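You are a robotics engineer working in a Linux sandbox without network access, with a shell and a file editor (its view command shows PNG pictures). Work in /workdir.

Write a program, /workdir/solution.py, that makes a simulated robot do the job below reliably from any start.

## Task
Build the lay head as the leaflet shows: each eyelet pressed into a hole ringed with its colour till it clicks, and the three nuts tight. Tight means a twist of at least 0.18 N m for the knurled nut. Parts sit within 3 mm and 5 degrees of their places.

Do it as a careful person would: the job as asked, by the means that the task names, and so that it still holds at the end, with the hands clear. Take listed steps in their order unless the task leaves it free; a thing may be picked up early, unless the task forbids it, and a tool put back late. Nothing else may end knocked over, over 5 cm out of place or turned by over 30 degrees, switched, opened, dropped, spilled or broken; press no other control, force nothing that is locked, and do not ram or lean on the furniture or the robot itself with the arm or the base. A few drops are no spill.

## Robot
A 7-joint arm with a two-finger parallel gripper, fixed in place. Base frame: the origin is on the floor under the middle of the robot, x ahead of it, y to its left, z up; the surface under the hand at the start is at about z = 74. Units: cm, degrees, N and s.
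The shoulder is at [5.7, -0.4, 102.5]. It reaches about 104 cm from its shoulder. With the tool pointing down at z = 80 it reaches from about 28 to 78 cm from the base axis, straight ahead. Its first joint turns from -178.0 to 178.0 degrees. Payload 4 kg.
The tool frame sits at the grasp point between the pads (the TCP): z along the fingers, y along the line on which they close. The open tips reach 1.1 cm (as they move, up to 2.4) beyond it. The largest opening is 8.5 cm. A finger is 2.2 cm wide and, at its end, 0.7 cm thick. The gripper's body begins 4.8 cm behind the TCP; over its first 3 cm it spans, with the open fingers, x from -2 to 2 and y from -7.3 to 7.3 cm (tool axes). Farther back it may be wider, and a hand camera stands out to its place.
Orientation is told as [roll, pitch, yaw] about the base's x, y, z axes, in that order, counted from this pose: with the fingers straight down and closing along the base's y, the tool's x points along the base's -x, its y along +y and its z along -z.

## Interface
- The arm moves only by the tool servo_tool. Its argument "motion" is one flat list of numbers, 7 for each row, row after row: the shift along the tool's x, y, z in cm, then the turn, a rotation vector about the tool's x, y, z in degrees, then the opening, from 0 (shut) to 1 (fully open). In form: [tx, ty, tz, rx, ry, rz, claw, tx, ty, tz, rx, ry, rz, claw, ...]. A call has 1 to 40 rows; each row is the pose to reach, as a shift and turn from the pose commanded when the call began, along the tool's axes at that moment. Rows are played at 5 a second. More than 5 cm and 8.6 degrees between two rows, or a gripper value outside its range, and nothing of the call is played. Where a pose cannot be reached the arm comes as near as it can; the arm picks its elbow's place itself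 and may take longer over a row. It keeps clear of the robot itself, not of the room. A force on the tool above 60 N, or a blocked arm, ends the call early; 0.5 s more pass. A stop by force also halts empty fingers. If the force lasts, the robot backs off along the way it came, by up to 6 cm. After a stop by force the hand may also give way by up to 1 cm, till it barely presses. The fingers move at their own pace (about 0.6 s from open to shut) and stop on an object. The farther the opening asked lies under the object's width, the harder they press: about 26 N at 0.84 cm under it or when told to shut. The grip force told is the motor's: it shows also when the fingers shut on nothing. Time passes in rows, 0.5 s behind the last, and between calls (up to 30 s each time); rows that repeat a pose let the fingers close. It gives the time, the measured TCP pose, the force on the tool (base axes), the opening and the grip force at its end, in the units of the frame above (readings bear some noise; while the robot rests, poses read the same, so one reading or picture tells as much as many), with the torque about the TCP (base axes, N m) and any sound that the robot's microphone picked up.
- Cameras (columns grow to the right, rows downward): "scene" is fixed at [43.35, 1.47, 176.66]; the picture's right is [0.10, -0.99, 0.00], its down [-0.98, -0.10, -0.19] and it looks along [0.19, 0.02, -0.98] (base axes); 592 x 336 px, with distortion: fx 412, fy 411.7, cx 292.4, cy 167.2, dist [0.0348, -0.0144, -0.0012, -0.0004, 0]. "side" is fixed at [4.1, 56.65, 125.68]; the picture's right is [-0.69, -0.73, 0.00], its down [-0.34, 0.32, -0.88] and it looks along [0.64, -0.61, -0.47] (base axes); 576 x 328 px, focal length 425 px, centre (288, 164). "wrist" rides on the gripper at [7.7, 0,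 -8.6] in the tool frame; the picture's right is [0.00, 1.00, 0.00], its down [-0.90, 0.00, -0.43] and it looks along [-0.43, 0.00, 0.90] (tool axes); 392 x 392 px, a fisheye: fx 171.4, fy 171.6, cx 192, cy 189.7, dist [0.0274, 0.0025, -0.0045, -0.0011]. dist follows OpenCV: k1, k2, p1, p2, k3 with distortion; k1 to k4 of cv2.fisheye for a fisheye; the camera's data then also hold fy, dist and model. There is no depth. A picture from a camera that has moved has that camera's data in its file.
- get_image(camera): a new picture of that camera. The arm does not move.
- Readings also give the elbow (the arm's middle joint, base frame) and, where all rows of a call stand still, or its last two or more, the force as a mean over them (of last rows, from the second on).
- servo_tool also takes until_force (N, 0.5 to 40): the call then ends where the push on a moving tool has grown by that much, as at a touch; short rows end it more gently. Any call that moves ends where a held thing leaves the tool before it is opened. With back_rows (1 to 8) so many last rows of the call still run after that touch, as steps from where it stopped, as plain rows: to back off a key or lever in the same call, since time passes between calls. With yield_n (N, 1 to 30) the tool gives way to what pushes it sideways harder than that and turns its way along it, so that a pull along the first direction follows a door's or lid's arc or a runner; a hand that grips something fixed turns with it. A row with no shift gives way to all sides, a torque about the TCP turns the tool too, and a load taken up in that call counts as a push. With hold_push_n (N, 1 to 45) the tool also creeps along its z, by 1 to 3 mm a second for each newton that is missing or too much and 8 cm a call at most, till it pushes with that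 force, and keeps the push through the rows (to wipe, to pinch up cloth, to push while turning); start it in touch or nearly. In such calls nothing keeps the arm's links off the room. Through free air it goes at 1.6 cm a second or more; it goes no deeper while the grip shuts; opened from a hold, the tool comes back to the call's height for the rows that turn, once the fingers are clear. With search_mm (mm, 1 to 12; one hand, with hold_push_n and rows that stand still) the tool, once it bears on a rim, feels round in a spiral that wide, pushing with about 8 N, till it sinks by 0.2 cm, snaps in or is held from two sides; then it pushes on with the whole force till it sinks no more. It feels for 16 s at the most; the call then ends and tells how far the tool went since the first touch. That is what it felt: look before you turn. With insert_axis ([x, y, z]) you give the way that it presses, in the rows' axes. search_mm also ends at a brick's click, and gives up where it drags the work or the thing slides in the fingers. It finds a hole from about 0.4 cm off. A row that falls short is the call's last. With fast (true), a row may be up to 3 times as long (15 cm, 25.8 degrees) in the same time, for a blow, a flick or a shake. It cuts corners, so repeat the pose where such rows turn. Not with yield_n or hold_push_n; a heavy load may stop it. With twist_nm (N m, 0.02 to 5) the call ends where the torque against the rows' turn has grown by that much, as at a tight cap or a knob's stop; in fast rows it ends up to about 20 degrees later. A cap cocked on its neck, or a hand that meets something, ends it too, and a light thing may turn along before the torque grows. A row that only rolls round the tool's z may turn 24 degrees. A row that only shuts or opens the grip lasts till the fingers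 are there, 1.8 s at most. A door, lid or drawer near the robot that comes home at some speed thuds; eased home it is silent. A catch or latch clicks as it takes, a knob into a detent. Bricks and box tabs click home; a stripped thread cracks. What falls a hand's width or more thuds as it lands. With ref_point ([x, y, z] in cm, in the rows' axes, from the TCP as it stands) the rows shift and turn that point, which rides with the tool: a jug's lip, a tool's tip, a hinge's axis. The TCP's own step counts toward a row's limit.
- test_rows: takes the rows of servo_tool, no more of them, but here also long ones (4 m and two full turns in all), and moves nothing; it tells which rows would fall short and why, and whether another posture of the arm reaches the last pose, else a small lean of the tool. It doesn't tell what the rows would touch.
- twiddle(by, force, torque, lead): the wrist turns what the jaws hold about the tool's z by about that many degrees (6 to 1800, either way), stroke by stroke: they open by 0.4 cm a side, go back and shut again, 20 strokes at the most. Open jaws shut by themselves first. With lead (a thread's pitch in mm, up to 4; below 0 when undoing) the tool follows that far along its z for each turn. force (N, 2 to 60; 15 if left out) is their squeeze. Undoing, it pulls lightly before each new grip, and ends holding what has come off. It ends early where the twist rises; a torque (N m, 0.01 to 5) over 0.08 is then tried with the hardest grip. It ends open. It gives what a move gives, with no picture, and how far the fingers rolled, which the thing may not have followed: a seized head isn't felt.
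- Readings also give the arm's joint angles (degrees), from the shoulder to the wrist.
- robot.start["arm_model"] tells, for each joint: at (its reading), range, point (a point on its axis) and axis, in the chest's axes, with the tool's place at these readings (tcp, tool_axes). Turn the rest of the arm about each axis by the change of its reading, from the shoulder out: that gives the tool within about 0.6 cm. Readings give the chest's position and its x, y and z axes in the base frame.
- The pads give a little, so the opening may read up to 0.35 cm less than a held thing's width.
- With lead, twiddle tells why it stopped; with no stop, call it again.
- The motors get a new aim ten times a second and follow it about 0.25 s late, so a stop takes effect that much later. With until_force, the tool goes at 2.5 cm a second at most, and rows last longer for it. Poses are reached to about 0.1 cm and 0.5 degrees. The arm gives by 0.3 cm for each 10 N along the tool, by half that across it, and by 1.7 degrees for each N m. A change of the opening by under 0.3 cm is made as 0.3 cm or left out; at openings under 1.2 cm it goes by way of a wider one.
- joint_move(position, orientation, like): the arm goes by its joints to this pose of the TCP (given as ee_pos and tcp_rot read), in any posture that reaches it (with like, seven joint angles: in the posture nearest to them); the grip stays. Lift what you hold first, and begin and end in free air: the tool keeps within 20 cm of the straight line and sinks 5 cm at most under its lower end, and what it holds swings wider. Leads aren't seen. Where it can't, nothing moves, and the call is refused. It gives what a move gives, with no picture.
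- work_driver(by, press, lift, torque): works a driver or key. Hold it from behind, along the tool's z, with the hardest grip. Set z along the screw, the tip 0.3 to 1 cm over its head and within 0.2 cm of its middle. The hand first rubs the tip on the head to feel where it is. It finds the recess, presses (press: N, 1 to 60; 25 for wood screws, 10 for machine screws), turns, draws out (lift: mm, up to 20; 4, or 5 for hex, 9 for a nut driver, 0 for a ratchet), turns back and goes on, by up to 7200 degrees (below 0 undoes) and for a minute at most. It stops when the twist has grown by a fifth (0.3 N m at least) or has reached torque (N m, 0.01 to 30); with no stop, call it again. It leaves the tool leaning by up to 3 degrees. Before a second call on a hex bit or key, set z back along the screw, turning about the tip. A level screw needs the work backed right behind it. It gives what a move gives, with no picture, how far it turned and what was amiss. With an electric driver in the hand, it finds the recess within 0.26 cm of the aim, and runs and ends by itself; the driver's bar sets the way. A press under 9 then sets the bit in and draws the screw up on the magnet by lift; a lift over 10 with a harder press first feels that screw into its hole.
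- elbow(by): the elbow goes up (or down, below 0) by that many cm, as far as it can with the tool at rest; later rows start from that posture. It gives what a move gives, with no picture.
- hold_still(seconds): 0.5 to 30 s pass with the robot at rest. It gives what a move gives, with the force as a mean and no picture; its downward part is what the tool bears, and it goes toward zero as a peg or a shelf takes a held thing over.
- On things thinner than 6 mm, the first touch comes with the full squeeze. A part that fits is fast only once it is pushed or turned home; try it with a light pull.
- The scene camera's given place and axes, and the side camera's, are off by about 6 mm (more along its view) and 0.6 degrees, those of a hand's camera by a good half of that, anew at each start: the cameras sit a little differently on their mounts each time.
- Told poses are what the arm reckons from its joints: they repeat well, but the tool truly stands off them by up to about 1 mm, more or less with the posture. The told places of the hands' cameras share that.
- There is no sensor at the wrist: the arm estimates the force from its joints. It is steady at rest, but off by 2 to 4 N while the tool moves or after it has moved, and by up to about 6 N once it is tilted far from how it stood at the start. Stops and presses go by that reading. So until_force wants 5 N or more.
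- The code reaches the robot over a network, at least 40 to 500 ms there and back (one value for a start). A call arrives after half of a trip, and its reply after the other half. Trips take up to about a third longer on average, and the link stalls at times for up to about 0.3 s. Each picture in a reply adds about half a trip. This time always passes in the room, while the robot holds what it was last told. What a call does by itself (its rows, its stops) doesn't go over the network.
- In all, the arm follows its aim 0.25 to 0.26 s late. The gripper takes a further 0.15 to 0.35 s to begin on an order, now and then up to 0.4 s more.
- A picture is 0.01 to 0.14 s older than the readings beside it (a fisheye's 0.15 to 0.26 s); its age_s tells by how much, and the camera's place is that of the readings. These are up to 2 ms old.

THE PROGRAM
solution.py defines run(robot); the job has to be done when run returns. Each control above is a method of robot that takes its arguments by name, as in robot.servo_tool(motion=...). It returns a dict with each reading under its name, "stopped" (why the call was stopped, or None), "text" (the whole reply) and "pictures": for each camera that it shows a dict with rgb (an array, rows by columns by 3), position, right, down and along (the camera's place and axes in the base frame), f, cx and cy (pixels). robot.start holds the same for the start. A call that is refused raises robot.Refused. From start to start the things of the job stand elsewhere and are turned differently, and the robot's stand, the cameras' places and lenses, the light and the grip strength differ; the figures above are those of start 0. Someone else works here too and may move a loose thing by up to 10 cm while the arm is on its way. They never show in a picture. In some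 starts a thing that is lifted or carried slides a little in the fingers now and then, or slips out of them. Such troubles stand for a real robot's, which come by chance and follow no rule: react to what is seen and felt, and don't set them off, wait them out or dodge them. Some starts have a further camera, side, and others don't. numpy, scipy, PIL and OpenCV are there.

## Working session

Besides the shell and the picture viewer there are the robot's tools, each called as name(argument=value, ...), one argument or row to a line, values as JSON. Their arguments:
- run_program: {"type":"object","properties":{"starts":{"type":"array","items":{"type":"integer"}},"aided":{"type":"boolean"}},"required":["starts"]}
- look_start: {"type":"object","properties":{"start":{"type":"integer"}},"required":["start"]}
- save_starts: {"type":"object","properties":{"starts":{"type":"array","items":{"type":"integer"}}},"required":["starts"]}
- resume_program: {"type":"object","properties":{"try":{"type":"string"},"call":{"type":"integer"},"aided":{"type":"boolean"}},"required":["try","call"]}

Start 0 reads:
time_s: 0.0
ee_pos: [45.62, 5.92, 109.13]
tcp_rot: [0.0, 0.0, 0.0]
ft_force: [0.0, 0.0, 0.0]
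moment: [0.0, 0.0, 0.0]
finger_gap: 8.51
finger_force: 0.0
joint angles: [-33.8, 21.8, -61.9, 83.0, 19.2, 86.6, 152.5]
elbow: [18.11, -9.1, 141.8]
chest position: [-0.03, -0.01, 102.48]
chest axes: [[1.0, -0.0002, 0.0], [0.0002, 1.0, 0.0], [0.0, 0.0, 1.0]]
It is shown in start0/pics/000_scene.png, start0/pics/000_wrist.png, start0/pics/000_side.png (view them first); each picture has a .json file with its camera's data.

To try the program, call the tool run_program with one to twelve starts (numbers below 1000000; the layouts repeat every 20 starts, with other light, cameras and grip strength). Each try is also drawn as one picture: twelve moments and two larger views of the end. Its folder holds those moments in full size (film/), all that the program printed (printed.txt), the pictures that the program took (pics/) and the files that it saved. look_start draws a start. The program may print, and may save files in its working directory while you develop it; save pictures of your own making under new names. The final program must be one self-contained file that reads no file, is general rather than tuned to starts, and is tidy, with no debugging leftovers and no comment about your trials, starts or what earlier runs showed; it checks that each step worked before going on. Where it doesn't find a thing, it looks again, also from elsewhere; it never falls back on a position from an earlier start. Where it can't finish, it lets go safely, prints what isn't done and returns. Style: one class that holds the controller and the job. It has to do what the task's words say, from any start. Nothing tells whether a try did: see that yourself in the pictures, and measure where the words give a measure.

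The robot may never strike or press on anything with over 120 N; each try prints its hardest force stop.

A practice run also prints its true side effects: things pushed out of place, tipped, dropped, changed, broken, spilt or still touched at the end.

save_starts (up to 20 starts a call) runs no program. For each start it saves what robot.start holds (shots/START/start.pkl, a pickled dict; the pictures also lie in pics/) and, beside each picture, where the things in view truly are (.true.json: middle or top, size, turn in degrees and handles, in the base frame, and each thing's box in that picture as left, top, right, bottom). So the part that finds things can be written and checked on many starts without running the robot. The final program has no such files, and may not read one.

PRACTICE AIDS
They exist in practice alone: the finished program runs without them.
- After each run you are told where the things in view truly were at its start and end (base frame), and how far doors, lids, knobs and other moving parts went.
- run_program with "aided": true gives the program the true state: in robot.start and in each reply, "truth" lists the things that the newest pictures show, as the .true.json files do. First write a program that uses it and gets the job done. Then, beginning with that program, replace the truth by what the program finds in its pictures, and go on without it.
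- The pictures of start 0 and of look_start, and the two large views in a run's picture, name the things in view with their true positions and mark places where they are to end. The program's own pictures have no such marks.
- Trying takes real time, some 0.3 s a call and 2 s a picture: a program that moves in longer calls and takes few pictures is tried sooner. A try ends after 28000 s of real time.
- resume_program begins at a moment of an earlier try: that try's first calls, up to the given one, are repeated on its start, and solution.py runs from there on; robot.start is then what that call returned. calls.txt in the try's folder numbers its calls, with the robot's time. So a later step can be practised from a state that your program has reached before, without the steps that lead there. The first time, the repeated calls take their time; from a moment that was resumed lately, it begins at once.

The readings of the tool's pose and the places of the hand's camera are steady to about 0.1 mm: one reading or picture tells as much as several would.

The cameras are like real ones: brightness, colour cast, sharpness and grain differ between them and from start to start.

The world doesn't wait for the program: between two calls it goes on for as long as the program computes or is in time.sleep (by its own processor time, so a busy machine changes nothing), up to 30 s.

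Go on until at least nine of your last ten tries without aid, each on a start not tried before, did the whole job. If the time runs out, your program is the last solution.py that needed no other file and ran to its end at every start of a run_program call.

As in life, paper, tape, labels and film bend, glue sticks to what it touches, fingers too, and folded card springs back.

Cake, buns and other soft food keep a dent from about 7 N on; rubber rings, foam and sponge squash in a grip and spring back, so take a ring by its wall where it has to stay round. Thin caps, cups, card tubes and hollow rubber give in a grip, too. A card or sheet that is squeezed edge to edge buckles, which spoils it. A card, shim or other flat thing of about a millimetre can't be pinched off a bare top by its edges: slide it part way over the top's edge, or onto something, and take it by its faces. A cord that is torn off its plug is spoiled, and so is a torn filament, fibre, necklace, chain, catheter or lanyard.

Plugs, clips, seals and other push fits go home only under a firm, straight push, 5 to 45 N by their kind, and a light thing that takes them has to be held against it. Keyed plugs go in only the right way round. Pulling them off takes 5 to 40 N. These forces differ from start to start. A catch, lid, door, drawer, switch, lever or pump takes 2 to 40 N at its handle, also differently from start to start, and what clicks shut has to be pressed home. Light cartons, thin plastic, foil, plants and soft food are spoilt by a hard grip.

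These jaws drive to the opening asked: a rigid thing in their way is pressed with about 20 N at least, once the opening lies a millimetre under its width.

```bash
cd /workdir; ls -laR . | head -50; for f in start0/pics/*.json; do echo $f; cat $f; echo; done; nproc; free -g; python3 -c "import cv2, scipy, numpy; print(cv2.__version__, scipy.__version__, numpy.__version__)"
```

```text
.:
total 16
drwxr-xr-x  4 agent agent 4096 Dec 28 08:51 .
drwxr-xr-x 22 root  root  4096 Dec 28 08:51 ..
drwxr-xr-x  2 agent agent 4096 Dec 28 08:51 pics
drwxr-xr-x  3 agent agent 4096 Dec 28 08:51 start0

./pics:
total 8
drwxr-xr-x 2 agent agent 4096 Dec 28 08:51 .
drwxr-xr-x 4 agent agent 4096 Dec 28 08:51 ..

./start0:
total 12
drwxr-xr-x 3 agent agent 4096 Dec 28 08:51 .
drwxr-xr-x 4 agent agent 4096 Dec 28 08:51 ..
drwxr-xr-x 2 agent agent 4096 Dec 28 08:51 pics

./start0/pics:
total 824
drwxr-xr-x 2 agent agent   4096 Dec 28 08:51 .
drwxr-xr-x 3 agent agent   4096 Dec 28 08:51 ..
-rw-r--r-- 1 agent agent    271 Jan  1  1970 000_scene.json
-rw-r--r-- 1 agent agent 281636 Jan  1  1970 000_scene.png
-rw-r--r-- 1 agent agent    195 Jan  1  1970 000_side.json
-rw-r--r-- 1 agent agent 310647 Jan  1  1970 000_side.png
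-rw-r--r-- 1 agent agent    269 Jan  1  1970 000_wrist.json
-rw-r--r-- 1 agent agent 226145 Jan  1  1970 000_wrist.png
start0/pics/000_scene.json
{"position": [43.35, 1.47, 176.66], "right": [0.1039, -0.9946, 0.0], "down": [-0.9767, -0.102, -0.189], "along": [0.188, 0.0196, -0.982], "f": 412.0, "cx": 292.4, "cy": 167.2, "fy": 411.7, "dist": [0.0348, -0.0144, -0.0012, -0.0004, 0], "model": "radial", "age_s": 0.064}
start0/pics/000_side.json
{"position": [4.1, 56.65, 125.68], "right": [-0.6869, -0.7268, 0.0], "down": [-0.3403, 0.3216, -0.8836], "along": [0.6422, -0.6069, -0.4682], "f": 425.3, "cx": 288.0, "cy": 164.0, "age_s": 0.093}
start0/pics/000_wrist.json
{"position": [37.85, 5.89, 117.82], "right": [-0.0018, 1.0, -0.001], "down": [0.9025, 0.002, 0.4306], "along": [0.4306, -0.0001, -0.9025], "f": 171.4, "cx": 192.0, "cy": 189.7, "fy": 171.6, "dist": [0.0274, 0.0025, -0.0045, -0.0011], "model": "fisheye", "age_s": 0.246}
2
               total        used        free      shared  buff/cache   available
Mem:               3           0           3           0           0           3
Swap:              0           0           0
4.12.0 1.16.1 2.3.5
```

View /workdir/start0/pics/000_scene.png

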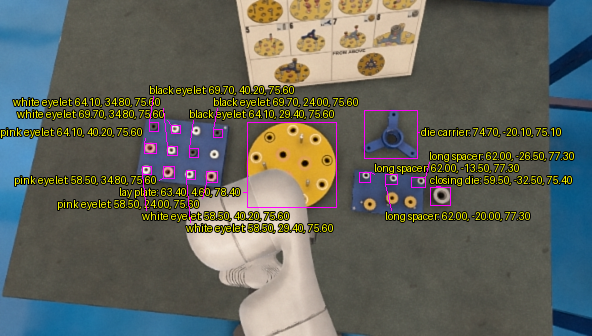

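View /workdir/start0/pics/000_wrist.png

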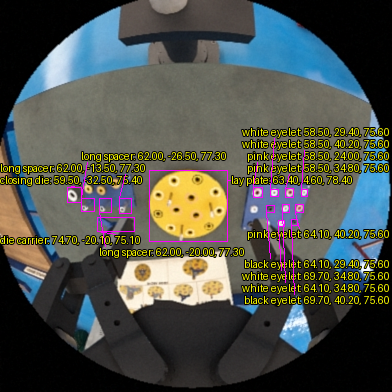

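View /workdir/start0/pics/000_side.png

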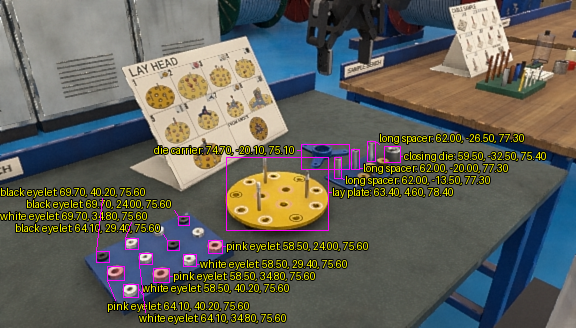

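save_starts(
  starts=[0,1,2,3,4,5,6,7,8,9,10,11,12,13,14,15,16,17,18,19],
)

```text
shots/0: start.pkl, pics/000_scene.true.json, pics/000_wrist.true.json, pics/000_side.true.json
shots/1: start.pkl, pics/000_scene.true.json, pics/000_wrist.true.json, pics/000_side.true.json
shots/2: start.pkl, pics/000_scene.true.json, pics/000_wrist.true.json, pics/000_side.true.json
shots/3: start.pkl, pics/000_scene.true.json, pics/000_wrist.true.json, pics/000_side.true.json
shots/4: start.pkl, pics/000_scene.true.json, pics/000_wrist.true.json, pics/000_side.true.json
shots/5: start.pkl, pics/000_scene.true.json, pics/000_wrist.true.json, pics/000_side.true.json
shots/6: start.pkl, pics/000_scene.true.json, pics/000_wrist.true.json, pics/000_side.true.json
shots/7: start.pkl, pics/000_scene.true.json, pics/000_wrist.true.json, pics/000_side.true.json
shots/8: start.pkl, pics/000_scene.true.json, pics/000_wrist.true.json, pics/000_side.true.json
shots/9: start.pkl, pics/000_scene.true.json, pics/000_wrist.true.json, pics/000_side.true.json
shots/10: start.pkl, pics/000_scene.true.json, pics/000_wrist.true.json, pics/000_side.true.json
shots/11: start.pkl, pics/000_scene.true.json, pics/000_wrist.true.json, pics/000_side.true.json
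shots/12: start.pkl, pics/000_scene.true.json, pics/000_wrist.true.json, pics/000_side.true.json
shots/13: start.pkl, pics/000_scene.true.json, pics/000_wrist.true.json, pics/000_side.true.json
shots/14: start.pkl, pics/000_scene.true.json, pics/000_wrist.true.json, pics/000_side.true.json
shots/15: start.pkl, pics/000_scene.true.json, pics/000_wrist.true.json, pics/000_side.true.json
shots/16: start.pkl, pics/000_scene.true.json, pics/000_wrist.true.json, pics/000_side.true.json
shots/17: start.pkl, pics/000_scene.true.json, pics/000_wrist.true.json, pics/000_side.true.json
shots/18: start.pkl, pics/000_scene.true.json, pics/000_wrist.true.json, pics/000_side.true.json
shots/19: start.pkl, pics/000_scene.true.json, pics/000_wrist.true.json, pics/000_side.true.json
```

```bash
cd /workdir; ls -R shots/0; python3 -c "
import pickle,json
s=pickle.load(open('shots/0/start.pkl','rb'))
for k,v in s.items():
    if k=='pictures':
        for c,p in v.items(): print(c,{a:(b if a!='rgb' else b.shape) for a,b in p.items()})
    else: print(k,v)
"; cat shots/0/pics/000_scene.true.json
```

```text
shots/0:
pics
start.pkl

shots/0/pics:
000_scene.json
000_scene.png
000_scene.true.json
000_side.json
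000_side.png
000_side.true.json
000_wrist.json
000_wrist.png
000_wrist.true.json
stopped None
text time_s: 0.0
ee_pos: [45.62, 5.92, 109.13]
tcp_rot: [0.0, 0.0, 0.0]
ft_force: [0.0, 0.0, 0.0]
moment: [0.0, 0.0, 0.0]
finger_gap: 8.51
finger_force: 0.0
joint angles: [-33.8, 21.8, -61.9, 83.0, 19.2, 86.6, 152.5]
elbow: [18.11, -9.1, 141.8]
chest position: [-0.03, -0.01, 102.48]
chest axes: [[1.0, -0.0002, 0.0], [0.0002, 1.0, 0.0], [0.0, 0.0, 1.0]]
time_s 0.0
ee_pos [45.62, 5.92, 109.13]
tcp_rot [0.0, 0.0, 0.0]
ft_force [0.0, 0.0, 0.0]
moment [0.0, 0.0, 0.0]
finger_gap 8.51
finger_force 0.0
joint angles [-33.8, 21.8, -61.9, 83.0, 19.2, 86.6, 152.5]
elbow [18.11, -9.1, 141.8]
chest position [-0.03, -0.01, 102.48]
chest axes [[1.0, -0.0002, 0.0], [0.0002, 1.0, 0.0], [0.0, 0.0, 1.0]]
scene {'position': array([ 43.35,   1.47, 176.66]), 'right': array([ 0.1039, -0.9946,  0.    ]), 'down': array([-0.9767, -0.102 , -0.189 ]), 'along': array([ 0.188 ,  0.0196, -0.982 ]), 'f': 412.0, 'cx': 292.4, 'cy': 167.2, 'fy': 411.7, 'dist': array([ 0.0348, -0.0144, -0.0012, -0.0004,  0.    ]), 'model': 'radial', 'age_s': 0.064, 'rgb': (336, 592, 3)}
wrist {'position': array([ 37.85,   5.89, 117.82]), 'right': array([-0.0018,  1.    , -0.001 ]), 'down': array([0.9025, 0.002 , 0.4306]), 'along': array([ 4.306e-01, -1.000e-04, -9.025e-01]), 'f': 171.4, 'cx': 192.0, 'cy': 189.7, 'fy': 171.6, 'dist': array([ 0.0274,  0.0025, -0.0045, -0.0011]), 'model': 'fisheye', 'age_s': 0.246, 'rgb': (392, 392, 3)}
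side {'position': array([  4.1 ,  56.65, 125.68]), 'right': array([-0.6869, -0.7268,  0.    ]), 'down': array([-0.3403,  0.3216, -0.8836]), 'along': array([ 0.6422, -0.6069, -0.4682]), 'f': 425.3, 'cx': 288.0, 'cy': 164.0, 'age_s': 0.093, 'rgb': (328, 576, 3)}
arm_model {'at': [-33.81, 21.8, -61.93, 82.99, 19.15, 86.55, 152.49], 'range': [[-175.0, 175.0], [-126.0, 126.0], [-175.0, 175.0], [2.0, 145.0], [-175.0, 175.0], [-117.0, 117.0], [-175.0, 175.0]], 'point': [[6.0, 0.0, -12.84], [5.7, -0.45, 0.0], [11.84, -5.32, 19.53], [18.06, -9.13, 39.28], [36.25, 1.02, 38.23], [45.62, 5.92, 37.6], [45.61, 5.94, 20.85]], 'axis': [[0.0, 0.0, 1.0], [0.5564, 0.8309, 0.0], [-0.3086, 0.2066, -0.9285], [-0.4189, 0.8468, 0.3277], [-0.8853, -0.4612, 0.0601], [-0.462, 0.8869, 0.0002], [0.0001, -0.0002, 1.0]], 'slides': [False, False, False, False, False, False, False], 'tcp': [45.61, 5.94, 6.65], 'tool_axes': [[-1.0, -0.0001, 0.0001], [-0.0001, 1.0, 0.0002], [-0.0001, 0.0002, -1.0]]}
{"time_s": 0.0, "things": [{"name": "lay plate", "centre": [63.4, 4.6, 78.4], "size": [22.0, 22.0, 8.8], "yaw": -107.0, "tilt": 0, "foot_top_z": [74.0, 82.7], "box": [247, 122, 336, 207]}, {"name": "die carrier", "centre": [74.7, -20.1, 75.1], "size": [13.4, 11.9, 2.2], "yaw": -91.0, "tilt": 0, "foot_top_z": [74.0, 76.2], "box": [364, 110, 417, 158]}, {"name": "closing die", "centre": [59.5, -32.5, 75.4], "size": [4.0, 4.0, 2.8], "yaw": -90.0, "tilt": 0, "foot_top_z": [74.0, 76.8], "box": [430, 187, 450, 205]}, {"name": "long spacer", "centre": [62.0, -13.5, 77.3], "size": [1.6, 1.6, 5.0], "yaw": -90.0, "tilt": 0, "foot_top_z": [74.8, 79.8], "box": [359, 172, 370, 182]}, {"name": "long spacer", "centre": [62.0, -20.0, 77.3], "size": [1.6, 1.6, 5.0], "yaw": -90.0, "tilt": 0, "foot_top_z": [74.8, 79.8], "box": [385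, 174, 397, 184]}, {"name": "long spacer", "centre": [62.0, -26.5, 77.3], "size": [1.6, 1.6, 5.0], "yaw": -90.0, "tilt": 0, "foot_top_z": [74.8, 79.8], "box": [411, 177, 425, 187]}, {"name": "pink eyelet", "centre": [58.5, 34.8, 75.6], "size": [2.6, 2.6, 1.7], "yaw": -90.0, "tilt": 0, "foot_top_z": [74.7, 76.4], "box": [163, 166, 174, 178]}, {"name": "pink eyelet", "centre": [64.1, 40.2, 75.6], "size": [2.6, 2.6, 1.7], "yaw": -90.0, "tilt": 0, "foot_top_z": [74.7, 76.4], "box": [144, 143, 156, 153]}, {"name": "pink eyelet", "centre": [58.5, 24.0, 75.6], "size": [2.6, 2.6, 1.7], "yaw": -90.0, "tilt": 0, "foot_top_z": [74.7, 76.4], "box": [206, 171, 217, 182]}, {"name": "black eyelet", "centre": [64.1, 29.4, 75.6], "size": [2.1, 2.1, 1.7], "yaw": -90.0, "tilt": 0, "foot_top_z": [74.7, 76.4], "box": [189, 148, 198, 157]}, {"name": "white eyelet", "centre": [69.7, 34.8, 75.6], "size": [2.1, 2.1, 1.7], "yaw": -90.0, "tilt": 0, "foot_top_z": [74.7, 76.4], "box": [171, 125, 180, 133]}, {"name": "white eyelet", "centre": [58.5, 40.2, 75.6], "size": [2.1, 2.1, 1.7], "yaw": -90.0, "tilt": 0, "foot_top_z": [74.7, 76.4], "box": [142, 166, 151, 174]}, {"name": "black eyelet", "centre": [69.7, 24.0, 75.6], "size": [2.1, 2.1, 1.7], "yaw": -90.0, "tilt": 0, "foot_top_z": [74.7, 76.4], "box": [213, 129, 222, 137]}, {"name": "white eyelet", "centre": [58.5, 29.4, 75.6], "size": [2.1, 2.1, 1.7], "yaw": -90.0, "tilt": 0, "foot_top_z": [74.7, 76.4], "box": [186, 170, 195, 179]}, {"name": "white eyelet", "centre": [64.1, 34.8, 75.6], "size": [2.1, 2.1, 1.7], "yaw": -90.0, "tilt": 0, "foot_top_z": [74.7, 76.4], "box": [167, 146, 177, 155]}, {"name": "black eyelet", "centre": [69.7, 40.2, 75.6], "size": [2.1, 2.1, 1.7], "yaw": -90.0, "tilt": 0, "foot_top_z": [74.7, 76.4], "box": [149, 122, 158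, 131]}]}
```

```bash
cd /workdir; cat > /tmp/ls.py <<'E'
import pickle,json,glob,collections
import numpy as np
from PIL import Image
for i in range(20):
    s=pickle.load(open(f'shots/{i}/start.pkl','rb'))
    th={}
    for f in glob.glob(f'shots/{i}/pics/*.true.json'):
        for t in json.load(open(f))['things']:
            th[(t['name'],tuple(t['centre']))]=t
    print('---',i,s['ee_pos'],s['tcp_rot'],list(s['pictures']),s['chest position'], s['pictures']['scene']['position'], s['pictures']['scene']['rgb'].shape, s['pictures']['wrist']['rgb'].shape, s['pictures']['wrist']['f'])
    c=collections.Counter()
    for t in th.values():
        if 'eyelet' in t['name']: c[(t['name'],tuple(t['size']))]+=1
        else: print('  ',t['name'],t['centre'],t['size'],t['yaw'],t['foot_top_z'])
    print('  ',dict(c))
E
python3 /tmp/ls.py
python3 -c "
import pickle,numpy as np
from PIL import Image
for k in range(4):
  ims=[pickle.load(open(f'shots/{i}/start.pkl','rb'))['pictures']['scene']['rgb'] for i in range(k*6,min(20,k*6+6))]
  W=Image.new('RGB',(2*640,3*380))
  for j,im in enumerate(ims): W.paste(Image.fromarray(im),((j%2)*640,(j//2)*380))
  W.save(f'/tmp/scenes{k}.png')
"
```

```text
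--- 0 [45.62, 5.92, 109.13] [0.0, 0.0, 0.0] ['scene', 'wrist', 'side'] [-0.03, -0.01, 102.48] [ 43.35   1.47 176.66] (336, 592, 3) (392, 392, 3) 171.4
   lay plate [63.4, 4.6, 78.4] [22.0, 22.0, 8.8] -107.0 [74.0, 82.7]
   die carrier [74.7, -20.1, 75.1] [13.4, 11.9, 2.2] -91.0 [74.0, 76.2]
   closing die [59.5, -32.5, 75.4] [4.0, 4.0, 2.8] -90.0 [74.0, 76.8]
   long spacer [62.0, -13.5, 77.3] [1.6, 1.6, 5.0] -90.0 [74.8, 79.8]
   long spacer [62.0, -20.0, 77.3] [1.6, 1.6, 5.0] -90.0 [74.8, 79.8]
   long spacer [62.0, -26.5, 77.3] [1.6, 1.6, 5.0] -90.0 [74.8, 79.8]
   {('pink eyelet', (2.6, 2.6, 1.7)): 3, ('black eyelet', (2.1, 2.1, 1.7)): 3, ('white eyelet', (2.1, 2.1, 1.7)): 4}
--- 1 [31.6, 30.93, 102.11] [0.1, 0.0, -0.1] ['scene', 'wrist', 'side'] [0.01, -0.01, 102.49] [ 31.22  66.81 145.1 ] (336, 592, 3) (392, 392, 3) 171.4
   lay plate [69.8, 2.0, 78.4] [22.0, 22.0, 8.8] -88.0 [74.0, 82.7]
   die carrier [74.2, -21.4, 75.1] [13.4, 11.9, 2.2] -95.0 [74.0, 76.2]
   closing die [61.9, -33.7, 75.4] [4.0, 4.0, 2.8] -73.0 [74.0, 76.8]
   long spacer [62.0, -13.5, 77.3] [1.6, 1.6, 5.0] -90.0 [74.8, 79.8]
   long spacer [62.0, -20.0, 77.3] [1.6, 1.6, 5.0] -90.0 [74.8, 79.8]
   long spacer [62.0, -26.5, 77.3] [1.6, 1.6, 5.0] -90.0 [74.8, 79.8]
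   {('pink eyelet', (2.6, 2.6, 1.7)): 3, ('black eyelet', (2.1, 2.1, 1.7)): 3, ('white eyelet', (2.1, 2.1, 1.7)): 4}
--- 2 [48.86, -23.73, 101.88] [0.0, 0.0, 0.0] ['scene', 'wrist', 'side'] [-0.01, -0.01, 102.48] [ 31.13  50.26 159.71] (336, 592, 3) (392, 392, 3) 171.4
   lay plate [63.1, 6.0, 78.4] [22.0, 22.0, 8.8] -74.0 [74.0, 82.7]
   die carrier [84.0, -20.1, 75.1] [13.4, 11.9, 2.2] -86.0 [74.0, 76.2]
   closing die [74.0, -33.6, 75.4] [4.0, 4.0, 2.8] -94.0 [74.0, 76.8]
   long spacer [62.0, -13.5, 77.3] [1.6, 1.6, 5.0] -90.0 [74.8, 79.8]
   long spacer [62.0, -20.0, 77.3] [1.6, 1.6, 5.0] -90.0 [74.8, 79.8]
   long spacer [62.0, -26.5, 77.3] [1.6, 1.6, 5.0] -90.0 [74.8, 79.8]
   {('pink eyelet', (2.6, 2.6, 1.7)): 3, ('black eyelet', (2.1, 2.1, 1.7)): 3, ('white eyelet', (2.1, 2.1, 1.7)): 4}
--- 3 [32.25, 35.61, 104.77] [-0.1, 0.0, 0.3] ['scene', 'wrist', 'side'] [0.02, 0.0, 102.49] [ 25.2   44.34 163.3 ] (336, 592, 3) (392, 392, 3) 171.4
   lay plate [64.1, 7.0, 78.4] [22.0, 22.0, 8.8] -93.0 [74.0, 82.7]
   die carrier [74.9, -16.9, 75.1] [13.4, 11.9, 2.2] -63.0 [74.0, 76.2]
   closing die [58.6, -33.1, 75.4] [4.0, 4.0, 2.8] -77.0 [74.0, 76.8]
   long spacer [62.0, -13.5, 77.3] [1.6, 1.6, 5.0] -90.0 [74.8, 79.8]
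   long spacer [62.0, -20.0, 77.3] [1.6, 1.6, 5.0] -90.0 [74.8, 79.8]
   long spacer [62.0, -26.5, 77.3] [1.6, 1.6, 5.0] -90.0 [74.8, 79.8]
   {('pink eyelet', (2.6, 2.6, 1.7)): 3, ('black eyelet', (2.1, 2.1, 1.7)): 3, ('white eyelet', (2.1, 2.1, 1.7)): 4}
--- 4 [48.47, 12.03, 103.08] [0.0, 0.1, -0.1] ['scene', 'wrist', 'side'] [-0.0, -0.0, 102.48] [ 41.08  11.87 177.3 ] (336, 592, 3) (392, 392, 3) 171.4
   lay plate [70.1, 4.4, 78.4] [22.0, 22.0, 8.8] -92.0 [74.0, 82.7]
   die carrier [79.4, -21.3, 75.1] [13.4, 11.9, 2.2] -87.0 [74.0, 76.2]
   closing die [67.1, -35.0, 75.4] [4.0, 4.0, 2.8] -111.0 [74.0, 76.8]
   long spacer [62.0, -13.5, 77.3] [1.6, 1.6, 5.0] -90.0 [74.8, 79.8]
   long spacer [62.0, -20.0, 77.3] [1.6, 1.6, 5.0] -90.0 [74.8, 79.8]
   long spacer [62.0, -26.5, 77.3] [1.6, 1.6, 5.0] -90.0 [74.8, 79.8]
   {('pink eyelet', (2.6, 2.6, 1.7)): 3, ('black eyelet', (2.1, 2.1, 1.7)): 3, ('white eyelet', (2.1, 2.1, 1.7)): 4}
--- 5 [49.09, -23.38, 106.61] [0.0, 0.0, 0.0] ['scene', 'wrist', 'side'] [0.03, -0.0, 102.49] [ 21.72  68.31 134.66] (336, 592, 3) (392, 392, 3) 171.4
   lay plate [61.5, 4.2, 78.4] [22.0, 22.0, 8.8] -108.0 [74.0, 82.7]
   die carrier [74.5, -21.8, 75.1] [13.4, 11.9, 2.2] -102.0 [74.0, 76.2]
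   closing die [66.0, -37.2, 75.4] [4.0, 4.0, 2.8] -112.0 [74.0, 76.8]
   long spacer [62.0, -13.5, 77.3] [1.6, 1.6, 5.0] -90.0 [74.8, 79.8]
   long spacer [62.0, -20.0, 77.3] [1.6, 1.6, 5.0] -90.0 [74.8, 79.8]
   long spacer [62.0, -26.5, 77.3] [1.6, 1.6, 5.0] -90.0 [74.8, 79.8]
   {('pink eyelet', (2.6, 2.6, 1.7)): 3, ('black eyelet', (2.1, 2.1, 1.7)): 3, ('white eyelet', (2.1, 2.1, 1.7)): 4}
--- 6 [47.57, -26.26, 102.84] [0.0, -0.1, 0.0] ['scene', 'wrist', 'side'] [-0.01, 0.02, 102.49] [ 18.6   47.22 154.76] (336, 592, 3) (392, 392, 3) 171.4
   lay plate [62.4, 5.6, 78.4] [22.0, 22.0, 8.8] -87.0 [74.0, 82.7]
   die carrier [80.6, -19.9, 75.1] [13.4, 11.9, 2.2] -116.0 [74.0, 76.2]
   closing die [63.0, -33.2, 75.4] [4.0, 4.0, 2.8] -69.0 [74.0, 76.8]
   long spacer [62.0, -13.5, 77.3] [1.6, 1.6, 5.0] -90.0 [74.8, 79.8]
   long spacer [62.0, -20.0, 77.3] [1.6, 1.6, 5.0] -90.0 [74.8, 79.8]
   long spacer [62.0, -26.5, 77.3] [1.6, 1.6, 5.0] -90.0 [74.8, 79.8]
   {('pink eyelet', (2.6, 2.6, 1.7)): 3, ('black eyelet', (2.1, 2.1, 1.7)): 3, ('white eyelet', (2.1, 2.1, 1.7)): 4}
--- 7 [43.66, -32.36, 107.92] [0.0, 0.0, 0.0] ['scene', 'wrist', 'side'] [0.01, -0.01, 102.5] [ 53.73  72.85 149.7 ] (336, 592, 3) (392, 392, 3) 171.4
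   lay plate [63.1, 6.4, 78.4] [22.0, 22.0, 8.8] -78.0 [74.0, 82.7]
   die carrier [80.0, -22.0, 75.1] [13.4, 11.9, 2.2] -118.0 [74.0, 76.2]
   closing die [68.1, -32.8, 75.4] [4.0, 4.0, 2.8] -89.0 [74.0, 76.8]
   long spacer [62.0, -13.5, 77.3] [1.6, 1.6, 5.0] -90.0 [74.8, 79.8]
   long spacer [62.0, -20.0, 77.3] [1.6, 1.6, 5.0] -90.0 [74.8, 79.8]
   long spacer [62.0, -26.5, 77.3] [1.6, 1.6, 5.0] -90.0 [74.8, 79.8]
   {('pink eyelet', (2.6, 2.6, 1.7)): 3, ('black eyelet', (2.1, 2.1, 1.7)): 3, ('white eyelet', (2.1, 2.1, 1.7)): 4}
--- 8 [45.53, -6.2, 109.68] [0.0, 0.1, -0.1] ['scene', 'wrist', 'side'] [0.01, 0.01, 102.47] [ 34.21  47.11 162.82] (336, 592, 3) (392, 392, 3) 171.4
   lay plate [64.6, 4.5, 78.4] [22.0, 22.0, 8.8] -113.0 [74.0, 82.7]
   die carrier [75.2, -19.3, 75.1] [13.4, 11.9, 2.2] -101.0 [74.0, 76.2]
   closing die [72.0, -33.7, 75.4] [4.0, 4.0, 2.8] -61.0 [74.0, 76.8]
   long spacer [62.0, -13.5, 77.3] [1.6, 1.6, 5.0] -90.0 [74.8, 79.8]
   long spacer [62.0, -20.0, 77.3] [1.6, 1.6, 5.0] -90.0 [74.8, 79.8]
   long spacer [62.0, -26.5, 77.3] [1.6, 1.6, 5.0] -90.0 [74.8, 79.8]
   {('pink eyelet', (2.6, 2.6, 1.7)): 3, ('black eyelet', (2.1, 2.1, 1.7)): 3, ('white eyelet', (2.1, 2.1, 1.7)): 4}
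--- 9 [45.99, -0.31, 109.0] [0.0, 0.0, 0.0] ['scene', 'wrist', 'side'] [0.0, 0.01, 102.49] [  9.84  55.57 141.67] (336, 592, 3) (392, 392, 3) 171.4
   lay plate [64.7, 3.1, 78.4] [22.0, 22.0, 8.8] -81.0 [74.0, 82.7]
   die carrier [73.1, -20.3, 75.1] [13.4, 11.9, 2.2] -84.0 [74.0, 76.2]
   closing die [71.1, -33.4, 75.4] [4.0, 4.0, 2.8] -117.0 [74.0, 76.8]
   long spacer [62.0, -13.5, 77.3] [1.6, 1.6, 5.0] -90.0 [74.8, 79.8]
   long spacer [62.0, -20.0, 77.3] [1.6, 1.6, 5.0] -90.0 [74.8, 79.8]
   long spacer [62.0, -26.5, 77.3] [1.6, 1.6, 5.0] -90.0 [74.8, 79.8]
   {('pink eyelet', (2.6, 2.6, 1.7)): 3, ('black eyelet', (2.1, 2.1, 1.7)): 3, ('white eyelet', (2.1, 2.1, 1.7)): 4}
--- 10 [45.73, 29.4, 105.07] [0.1, 0.0, 0.0] ['scene', 'wrist', 'side'] [-0.01, -0.0, 102.48] [  3.96 -41.58 141.85] (336, 592, 3) (392, 392, 3) 171.4
   lay plate [62.4, 4.9, 78.4] [22.0, 22.0, 8.8] -113.0 [74.0, 82.7]
   die carrier [79.2, -20.0, 75.1] [13.4, 11.9, 2.2] -81.0 [74.0, 76.2]
   closing die [62.5, -35.9, 75.4] [4.0, 4.0, 2.8] -90.0 [74.0, 76.8]
   long spacer [62.0, -13.5, 77.3] [1.6, 1.6, 5.0] -90.0 [74.8, 79.8]
   long spacer [62.0, -20.0, 77.3] [1.6, 1.6, 5.0] -90.0 [74.8, 79.8]
   long spacer [62.0, -26.5, 77.3] [1.6, 1.6, 5.0] -90.0 [74.8, 79.8]
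   {('pink eyelet', (2.6, 2.6, 1.7)): 3, ('black eyelet', (2.1, 2.1, 1.7)): 3, ('white eyelet', (2.1, 2.1, 1.7)): 4}
--- 11 [43.88, -13.35, 109.8] [0.0, 0.0, 0.0] ['scene', 'wrist', 'side'] [0.0, 0.01, 102.48] [ 15.2   50.05 155.62] (336, 592, 3) (392, 392, 3) 171.4
   lay plate [65.3, 5.5, 78.4] [22.0, 22.0, 8.8] -97.0 [74.0, 82.7]
   die carrier [74.3, -18.7, 75.1] [13.4, 11.9, 2.2] -93.0 [74.0, 76.2]
   closing die [79.4, -34.7, 75.4] [4.0, 4.0, 2.8] -126.0 [74.0, 76.8]
   long spacer [62.0, -13.5, 77.3] [1.6, 1.6, 5.0] -90.0 [74.8, 79.8]
   long spacer [62.0, -20.0, 77.3] [1.6, 1.6, 5.0] -90.0 [74.8, 79.8]
   long spacer [62.0, -26.5, 77.3] [1.6, 1.6, 5.0] -90.0 [74.8, 79.8]
   {('pink eyelet', (2.6, 2.6, 1.7)): 3, ('black eyelet', (2.1, 2.1, 1.7)): 3, ('white eyelet', (2.1, 2.1, 1.7)): 4}
--- 12 [38.23, 25.61, 99.99] [0.0, -0.1, -0.1] ['scene', 'wrist', 'side'] [-0.01, 0.0, 102.48] [ 42.28  74.52 138.33] (336, 592, 3) (392, 392, 3) 171.4
   lay plate [63.4, 5.8, 78.4] [22.0, 22.0, 8.8] -110.0 [74.0, 82.7]
   die carrier [77.0, -19.0, 75.1] [13.4, 11.9, 2.2] -66.0 [74.0, 76.2]
   closing die [68.1, -32.2, 75.4] [4.0, 4.0, 2.8] -72.0 [74.0, 76.8]
   long spacer [62.0, -13.5, 77.3] [1.6, 1.6, 5.0] -90.0 [74.8, 79.8]
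   long spacer [62.0, -20.0, 77.3] [1.6, 1.6, 5.0] -90.0 [74.8, 79.8]
   long spacer [62.0, -26.5, 77.3] [1.6, 1.6, 5.0] -90.0 [74.8, 79.8]
   {('pink eyelet', (2.6, 2.6, 1.7)): 3, ('black eyelet', (2.1, 2.1, 1.7)): 3, ('white eyelet', (2.1, 2.1, 1.7)): 4}
--- 13 [37.87, -29.43, 105.34] [0.0, 0.0, -0.1] ['scene', 'wrist', 'side'] [-0.01, 0.0, 102.49] [ 29.57  99.82 160.59] (336, 592, 3) (392, 392, 3) 171.4
   lay plate [65.4, 2.9, 78.4] [22.0, 22.0, 8.8] -100.0 [74.0, 82.7]
   die carrier [81.1, -19.9, 75.1] [13.4, 11.9, 2.2] -76.0 [74.0, 76.2]
   closing die [71.2, -35.9, 75.4] [4.0, 4.0, 2.8] -78.0 [74.0, 76.8]
   long spacer [62.0, -13.5, 77.3] [1.6, 1.6, 5.0] -90.0 [74.8, 79.8]
   long spacer [62.0, -20.0, 77.3] [1.6, 1.6, 5.0] -90.0 [74.8, 79.8]
   long spacer [62.0, -26.5, 77.3] [1.6, 1.6, 5.0] -90.0 [74.8, 79.8]
   {('pink eyelet', (2.6, 2.6, 1.7)): 3, ('black eyelet', (2.1, 2.1, 1.7)): 3, ('white eyelet', (2.1, 2.1, 1.7)): 4}
--- 14 [44.35, 22.03, 106.36] [0.1, -0.1, 0.1] ['scene', 'wrist', 'side'] [0.01, -0.0, 102.48] [ 32.94  -4.71 176.57] (336, 592, 3) (392, 392, 3) 171.4
   lay plate [64.6, 4.4, 78.4] [22.0, 22.0, 8.8] -90.0 [74.0, 82.7]
   die carrier [77.2, -19.4, 75.1] [13.4, 11.9, 2.2] -92.0 [74.0, 76.2]
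   closing die [72.1, -32.8, 75.4] [4.0, 4.0, 2.8] -99.0 [74.0, 76.8]
   long spacer [62.0, -13.5, 77.3] [1.6, 1.6, 5.0] -90.0 [74.8, 79.8]
   long spacer [62.0, -20.0, 77.3] [1.6, 1.6, 5.0] -90.0 [74.8, 79.8]
   long spacer [62.0, -26.5, 77.3] [1.6, 1.6, 5.0] -90.0 [74.8, 79.8]
   {('pink eyelet', (2.6, 2.6, 1.7)): 3, ('black eyelet', (2.1, 2.1, 1.7)): 3, ('white eyelet', (2.1, 2.1, 1.7)): 4}
--- 15 [45.7, 5.0, 105.49] [0.0, 0.0, 0.0] ['scene', 'wrist', 'side'] [-0.01, -0.01, 102.48] [ 15.5   57.61 144.72] (336, 592, 3) (392, 392, 3) 171.4
   lay plate [63.4, 2.8, 78.4] [22.0, 22.0, 8.8] -104.0 [74.0, 82.7]
   die carrier [74.6, -20.0, 75.1] [13.4, 11.9, 2.2] -94.0 [74.0, 76.2]
   closing die [80.0, -33.3, 75.4] [4.0, 4.0, 2.8] -99.0 [74.0, 76.8]
   long spacer [62.0, -13.5, 77.3] [1.6, 1.6, 5.0] -90.0 [74.8, 79.8]
   long spacer [62.0, -20.0, 77.3] [1.6, 1.6, 5.0] -90.0 [74.8, 79.8]
   long spacer [62.0, -26.5, 77.3] [1.6, 1.6, 5.0] -90.0 [74.8, 79.8]
   {('pink eyelet', (2.6, 2.6, 1.7)): 3, ('black eyelet', (2.1, 2.1, 1.7)): 3, ('white eyelet', (2.1, 2.1, 1.7)): 4}
--- 16 [54.27, -3.55, 99.31] [0.0, -0.1, 0.0] ['scene', 'wrist', 'side'] [-0.01, 0.01, 102.49] [ 53.66  73.08 146.68] (336, 592, 3) (392, 392, 3) 171.4
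   lay plate [62.0, 3.7, 78.4] [22.0, 22.0, 8.8] -97.0 [74.0, 82.7]
   die carrier [77.1, -23.2, 75.1] [13.4, 11.9, 2.2] -81.0 [74.0, 76.2]
   closing die [72.1, -36.6, 75.4] [4.0, 4.0, 2.8] -58.0 [74.0, 76.8]
   long spacer [62.0, -13.5, 77.3] [1.6, 1.6, 5.0] -90.0 [74.8, 79.8]
   long spacer [62.0, -20.0, 77.3] [1.6, 1.6, 5.0] -90.0 [74.8, 79.8]
   long spacer [62.0, -26.5, 77.3] [1.6, 1.6, 5.0] -90.0 [74.8, 79.8]
   {('pink eyelet', (2.6, 2.6, 1.7)): 3, ('black eyelet', (2.1, 2.1, 1.7)): 3, ('white eyelet', (2.1, 2.1, 1.7)): 4}
--- 17 [45.84, -2.97, 102.75] [0.0, 0.0, 0.0] ['scene', 'wrist', 'side'] [-0.0, -0.01, 102.49] [ 19.93  85.84 173.91] (336, 592, 3) (392, 392, 3) 171.4
   lay plate [67.5, 6.6, 78.4] [22.0, 22.0, 8.8] -80.0 [74.0, 82.7]
   die carrier [77.9, -21.9, 75.1] [13.4, 11.9, 2.2] -94.0 [74.0, 76.2]
   closing die [69.3, -37.3, 75.4] [4.0, 4.0, 2.8] -127.0 [74.0, 76.8]
   long spacer [62.0, -13.5, 77.3] [1.6, 1.6, 5.0] -90.0 [74.8, 79.8]
   long spacer [62.0, -20.0, 77.3] [1.6, 1.6, 5.0] -90.0 [74.8, 79.8]
   long spacer [62.0, -26.5, 77.3] [1.6, 1.6, 5.0] -90.0 [74.8, 79.8]
   {('pink eyelet', (2.6, 2.6, 1.7)): 3, ('black eyelet', (2.1, 2.1, 1.7)): 3, ('white eyelet', (2.1, 2.1, 1.7)): 4}
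--- 18 [44.71, 10.72, 109.85] [0.0, 0.0, 0.0] ['scene', 'wrist', 'side'] [0.0, 0.0, 102.47] [ 18.45 -57.08 144.85] (336, 592, 3) (392, 392, 3) 171.4
   lay plate [68.7, 5.4, 78.4] [22.0, 22.0, 8.8] -83.0 [74.0, 82.7]
   die carrier [74.3, -17.8, 75.1] [13.4, 11.9, 2.2] -102.0 [74.0, 76.2]
   closing die [82.3, -32.2, 75.4] [4.0, 4.0, 2.8] -75.0 [74.0, 76.8]
   long spacer [62.0, -13.5, 77.3] [1.6, 1.6, 5.0] -90.0 [74.8, 79.8]
   long spacer [62.0, -20.0, 77.3] [1.6, 1.6, 5.0] -90.0 [74.8, 79.8]
   long spacer [62.0, -26.5, 77.3] [1.6, 1.6, 5.0] -90.0 [74.8, 79.8]
   {('pink eyelet', (2.6, 2.6, 1.7)): 3, ('black eyelet', (2.1, 2.1, 1.7)): 3, ('white eyelet', (2.1, 2.1, 1.7)): 4}
--- 19 [45.29, -8.16, 104.91] [0.1, -0.2, -0.2] ['scene', 'wrist', 'side'] [0.01, -0.02, 102.49] [ 36.43  64.83 147.16] (336, 592, 3) (392, 392, 3) 171.4
   lay plate [67.3, 6.9, 78.4] [22.0, 22.0, 8.8] -73.0 [74.0, 82.7]
   die carrier [73.4, -20.3, 75.1] [13.4, 11.9, 2.2] -82.0 [74.0, 76.2]
   closing die [65.0, -35.9, 75.4] [4.0, 4.0, 2.8] -95.0 [74.0, 76.8]
   long spacer [62.0, -13.5, 77.3] [1.6, 1.6, 5.0] -90.0 [74.8, 79.8]
   long spacer [62.0, -20.0, 77.3] [1.6, 1.6, 5.0] -90.0 [74.8, 79.8]
   long spacer [62.0, -26.5, 77.3] [1.6, 1.6, 5.0] -90.0 [74.8, 79.8]
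   {('pink eyelet', (2.6, 2.6, 1.7)): 3, ('black eyelet', (2.1, 2.1, 1.7)): 3, ('white eyelet', (2.1, 2.1, 1.7)): 4}
```

View /tmp/scenes0.png

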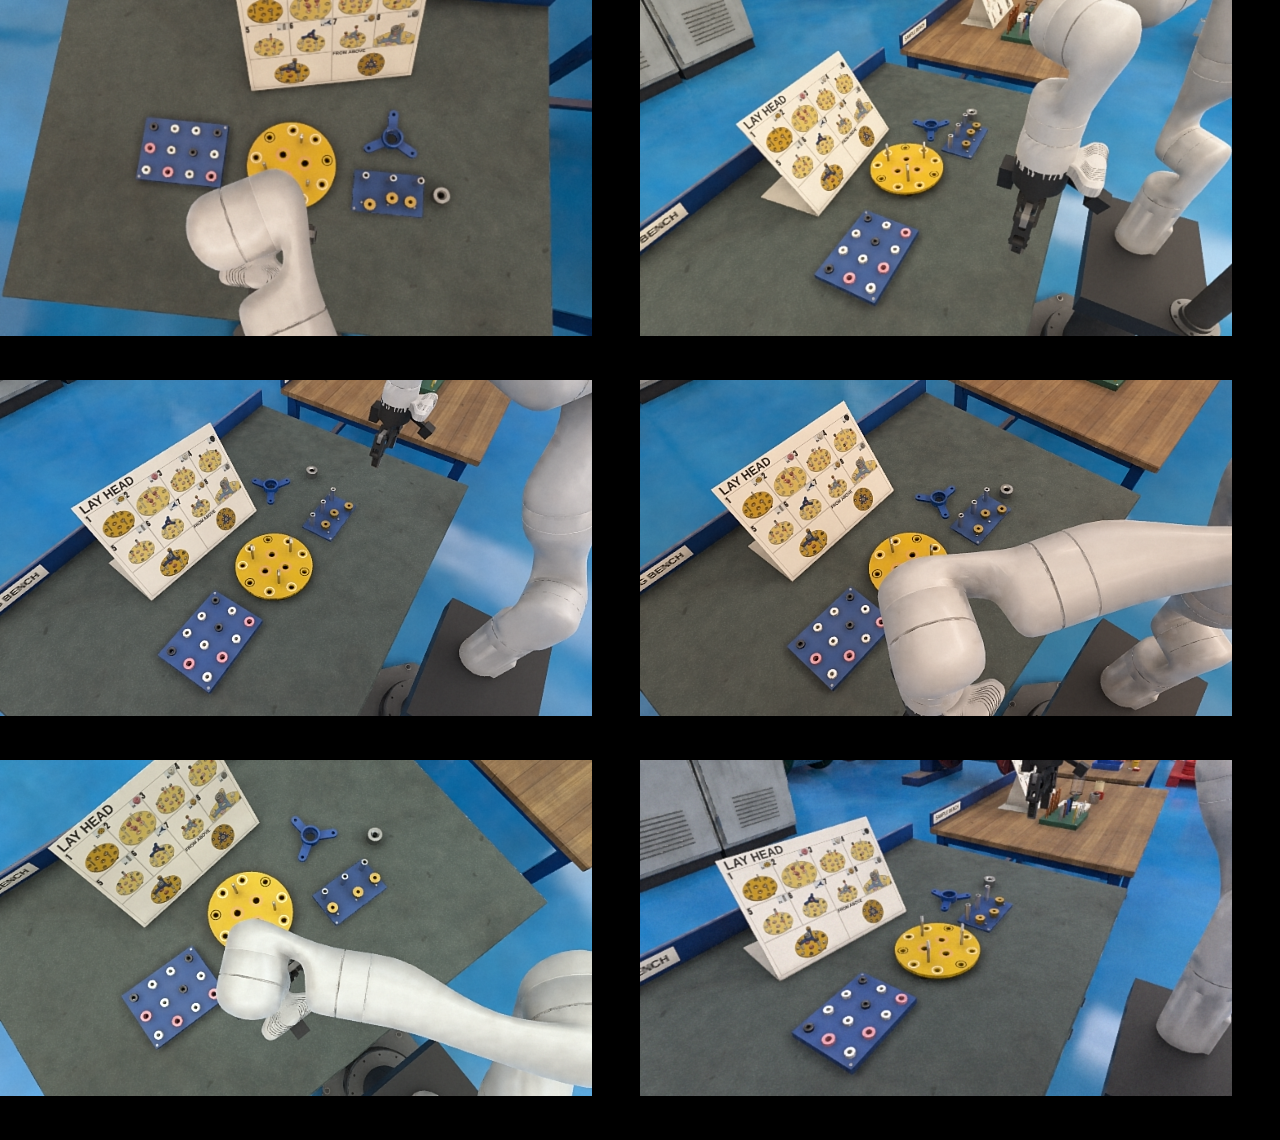

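View /tmp/scenes1.png

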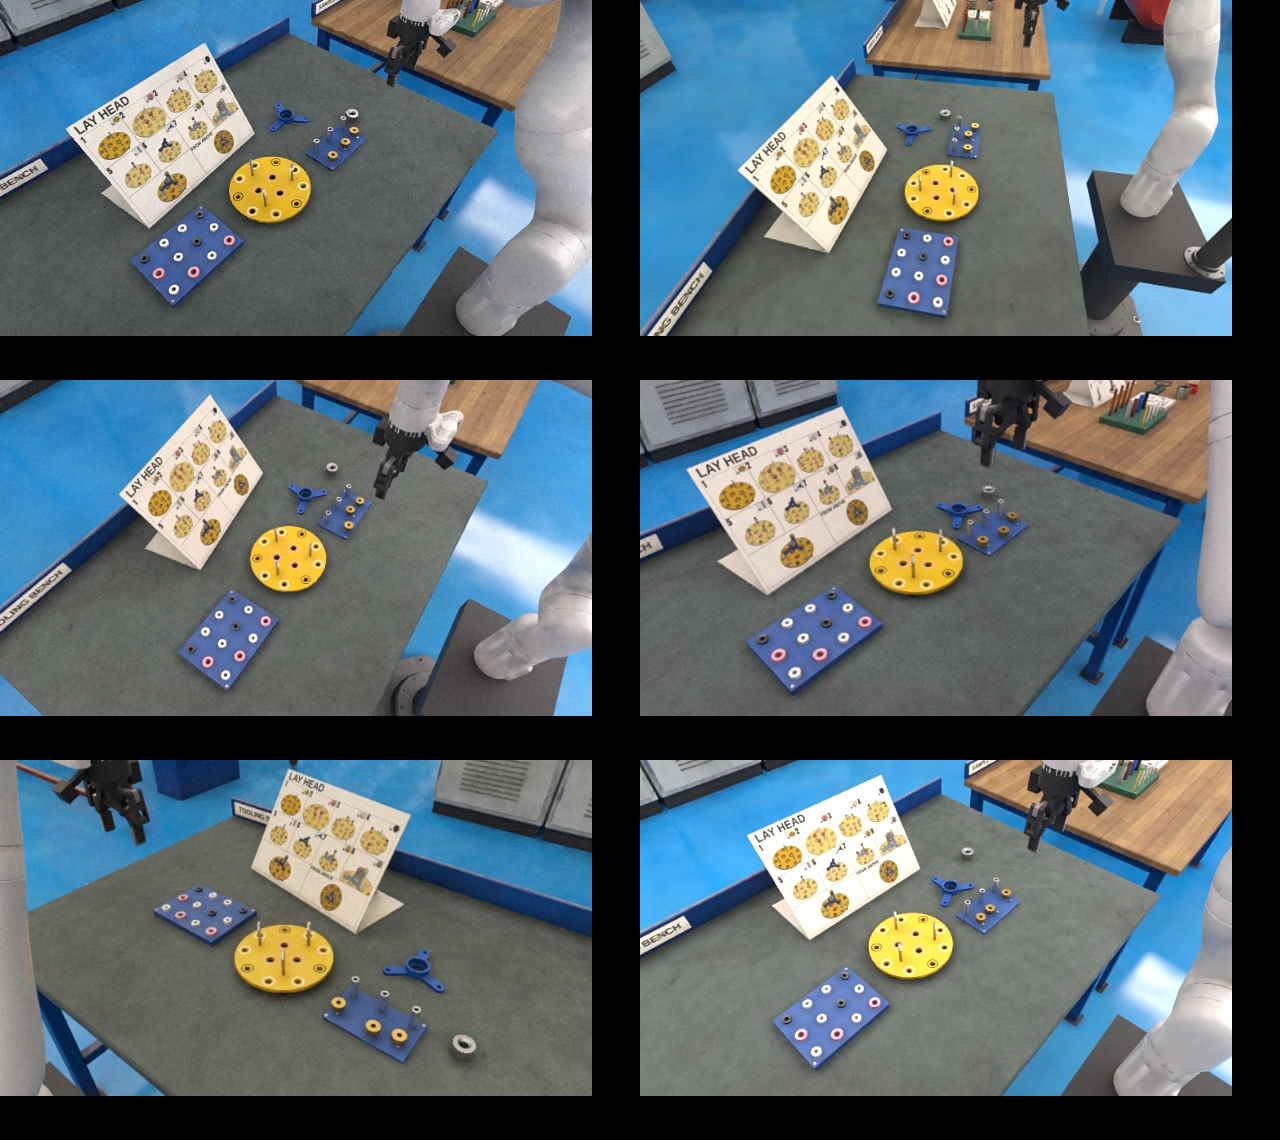

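```bash
cd /workdir; mkdir -p dev; cat > dev/geo.py <<'E'
import numpy as np, cv2, pickle, json
from scipy.spatial.transform import Rotation as Rot
def axes(p): return np.array([p['right'],p['down'],p['along']],float)
def project(p,P):
    P=np.asarray(P,float); q=(P-np.asarray(p['position']))@axes(p).T
    x,y,z=q[...,0],q[...,1],q[...,2]
    d=p.get('dist'); 
    if p.get('model')=='fisheye':
        r=np.hypot(x,y)+1e-12; t=np.arctan2(r,z); t2=t*t
        s=t*(1+t2*(d[0]+t2*(d[1]+t2*(d[2]+t2*d[3]))))/r
        a,b=x*s,y*s
    else:
        a,b=x/z,y/z
        if d is not None:
            r2=a*a+b*b; k=1+r2*(d[0]+r2*(d[1]+r2*d[4]))
            a,b=a*k+2*d[2]*a*b+d[3]*(r2+2*a*a), b*k+d[2]*(r2+2*b*b)+2*d[3]*a*b
    return np.stack([p['f']*a+p['cx'],p.get('fy',p['f'])*b+p['cy']],-1)
def ray(p,uv):
    uv=np.asarray(uv,float); a=(uv[...,0]-p['cx'])/p['f']; b=(uv[...,1]-p['cy'])/p.get('fy',p['f']); d=p.get('dist')
    if p.get('model')=='fisheye':
        rd=np.hypot(a,b)+1e-12; t=rd.copy() if hasattr(rd,'copy') else rd
        for _ in range(12):
            t2=t*t; t=rd/(1+t2*(d[0]+t2*(d[1]+t2*(d[2]+t2*d[3]))))
        v=np.stack([np.sin(t)*a/rd,np.sin(t)*b/rd,np.cos(t)],-1)
    else:
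        x,y=a,b
        if d is not None:
            for _ in range(12):
                r2=x*x+y*y; k=1+r2*(d[0]+r2*(d[1]+r2*d[4]))
                x,y=(a-2*d[2]*x*y-d[3]*(r2+2*x*x))/k,(b-d[2]*(r2+2*y*y)-2*d[3]*x*y)/k
        v=np.stack([x,y,np.ones_like(x)],-1); v/=np.linalg.norm(v,axis=-1,keepdims=True)
    return v@axes(p)
def onz(p,uv,z):
    r=ray(p,uv); o=np.asarray(p['position']); return o+r*((z-o[2])/r[...,2])[...,None]
def tri(obs):
    A=np.zeros((3,3));b=np.zeros(3)
    for p,uv in obs:
        r=ray(p,uv);M=np.eye(3)-np.outer(r,r);A+=M;b+=M@np.asarray(p['position'])
    return np.linalg.solve(A,b)
def topview(p,c,half,z,res):
    n=int(2*half/res); g=(np.arange(n)-(n-1)/2)*res
    X,Y=np.meshgrid(c[0]-g,c[1]-g,indexing='ij')
    uv=project(p,np.stack([X,Y,np.full_like(X,z)],-1)).astype(np.float32)
    return cv2.remap(p['rgb'],uv[...,0],uv[...,1],cv2.INTER_CUBIC)
def start(i): return pickle.load(open(f'/workdir/shots/{i}/start.pkl','rb'))
def loadpic(path):
    p=json.load(open(path[:-4]+'.json')); p['rgb']=cv2.imread(path)[...,::-1].copy(); return p
E
cd dev; python3 -c "
from geo import *
S={i:start(i)['pictures']['scene'] for i in range(12)}
print('TL',tri([(S[5],(75,103)),(S[1],(97,123)),(S[10],(285,7)),(S[6],(67,128))]))
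print('TR',tri([(S[5],(225,57)),(S[1],(199,51)),(S[10],(410,73)),(S[6],(206,43))]))
print('BL',tri([(S[5],(141,219)),(S[1],(177,215)),(S[10],(250,114)),(S[6],(151,228))]))
print('BR',tri([(S[5],(266,151)),(S[1],(248,123)),(S[10],(359,174)),(S[6],(255,134))]))
for i in (0,): print(onz(S[0],np.array([[249,90.],[411,75]]),74))
"
```

```text
TL [ 94.81862912  32.79902025 102.25658914]
TR [ 94.08905969  -6.70748493 100.89684289]
BL [79.88775842 32.97375772 78.29452404]
BR [78.69827858 -5.13837806 79.15859311]
[[ 82.36760588  17.00094926  74.        ]
 [ 90.90022187 -25.04076392  74.        ]]
```

```bash
cd /workdir/dev; python3 -c "
from geo import *
s=start(0)['pictures']
print('BL',tri([(s['scene'],(249,90)),(s['side'],(181,189))]))
print('BR',tri([(s['scene'],(411,75)),(s['side'],(288,127))]))
import cv2
cv2.imwrite('/tmp/a.png',cv2.resize(s['side']['rgb'][20:200,110:310,::-1],None,fx=5,fy=5,interpolation=cv2.INTER_CUBIC))
cv2.imwrite('/tmp/b.png',cv2.resize(s['wrist']['rgb'][...,::-1],None,fx=2.5,fy=2.5,interpolation=cv2.INTER_CUBIC))
"
```

```text
BL [82.12412178 16.89829077 74.6320881 ]
BR [ 90.16907409 -24.65731301  75.54796081]
```

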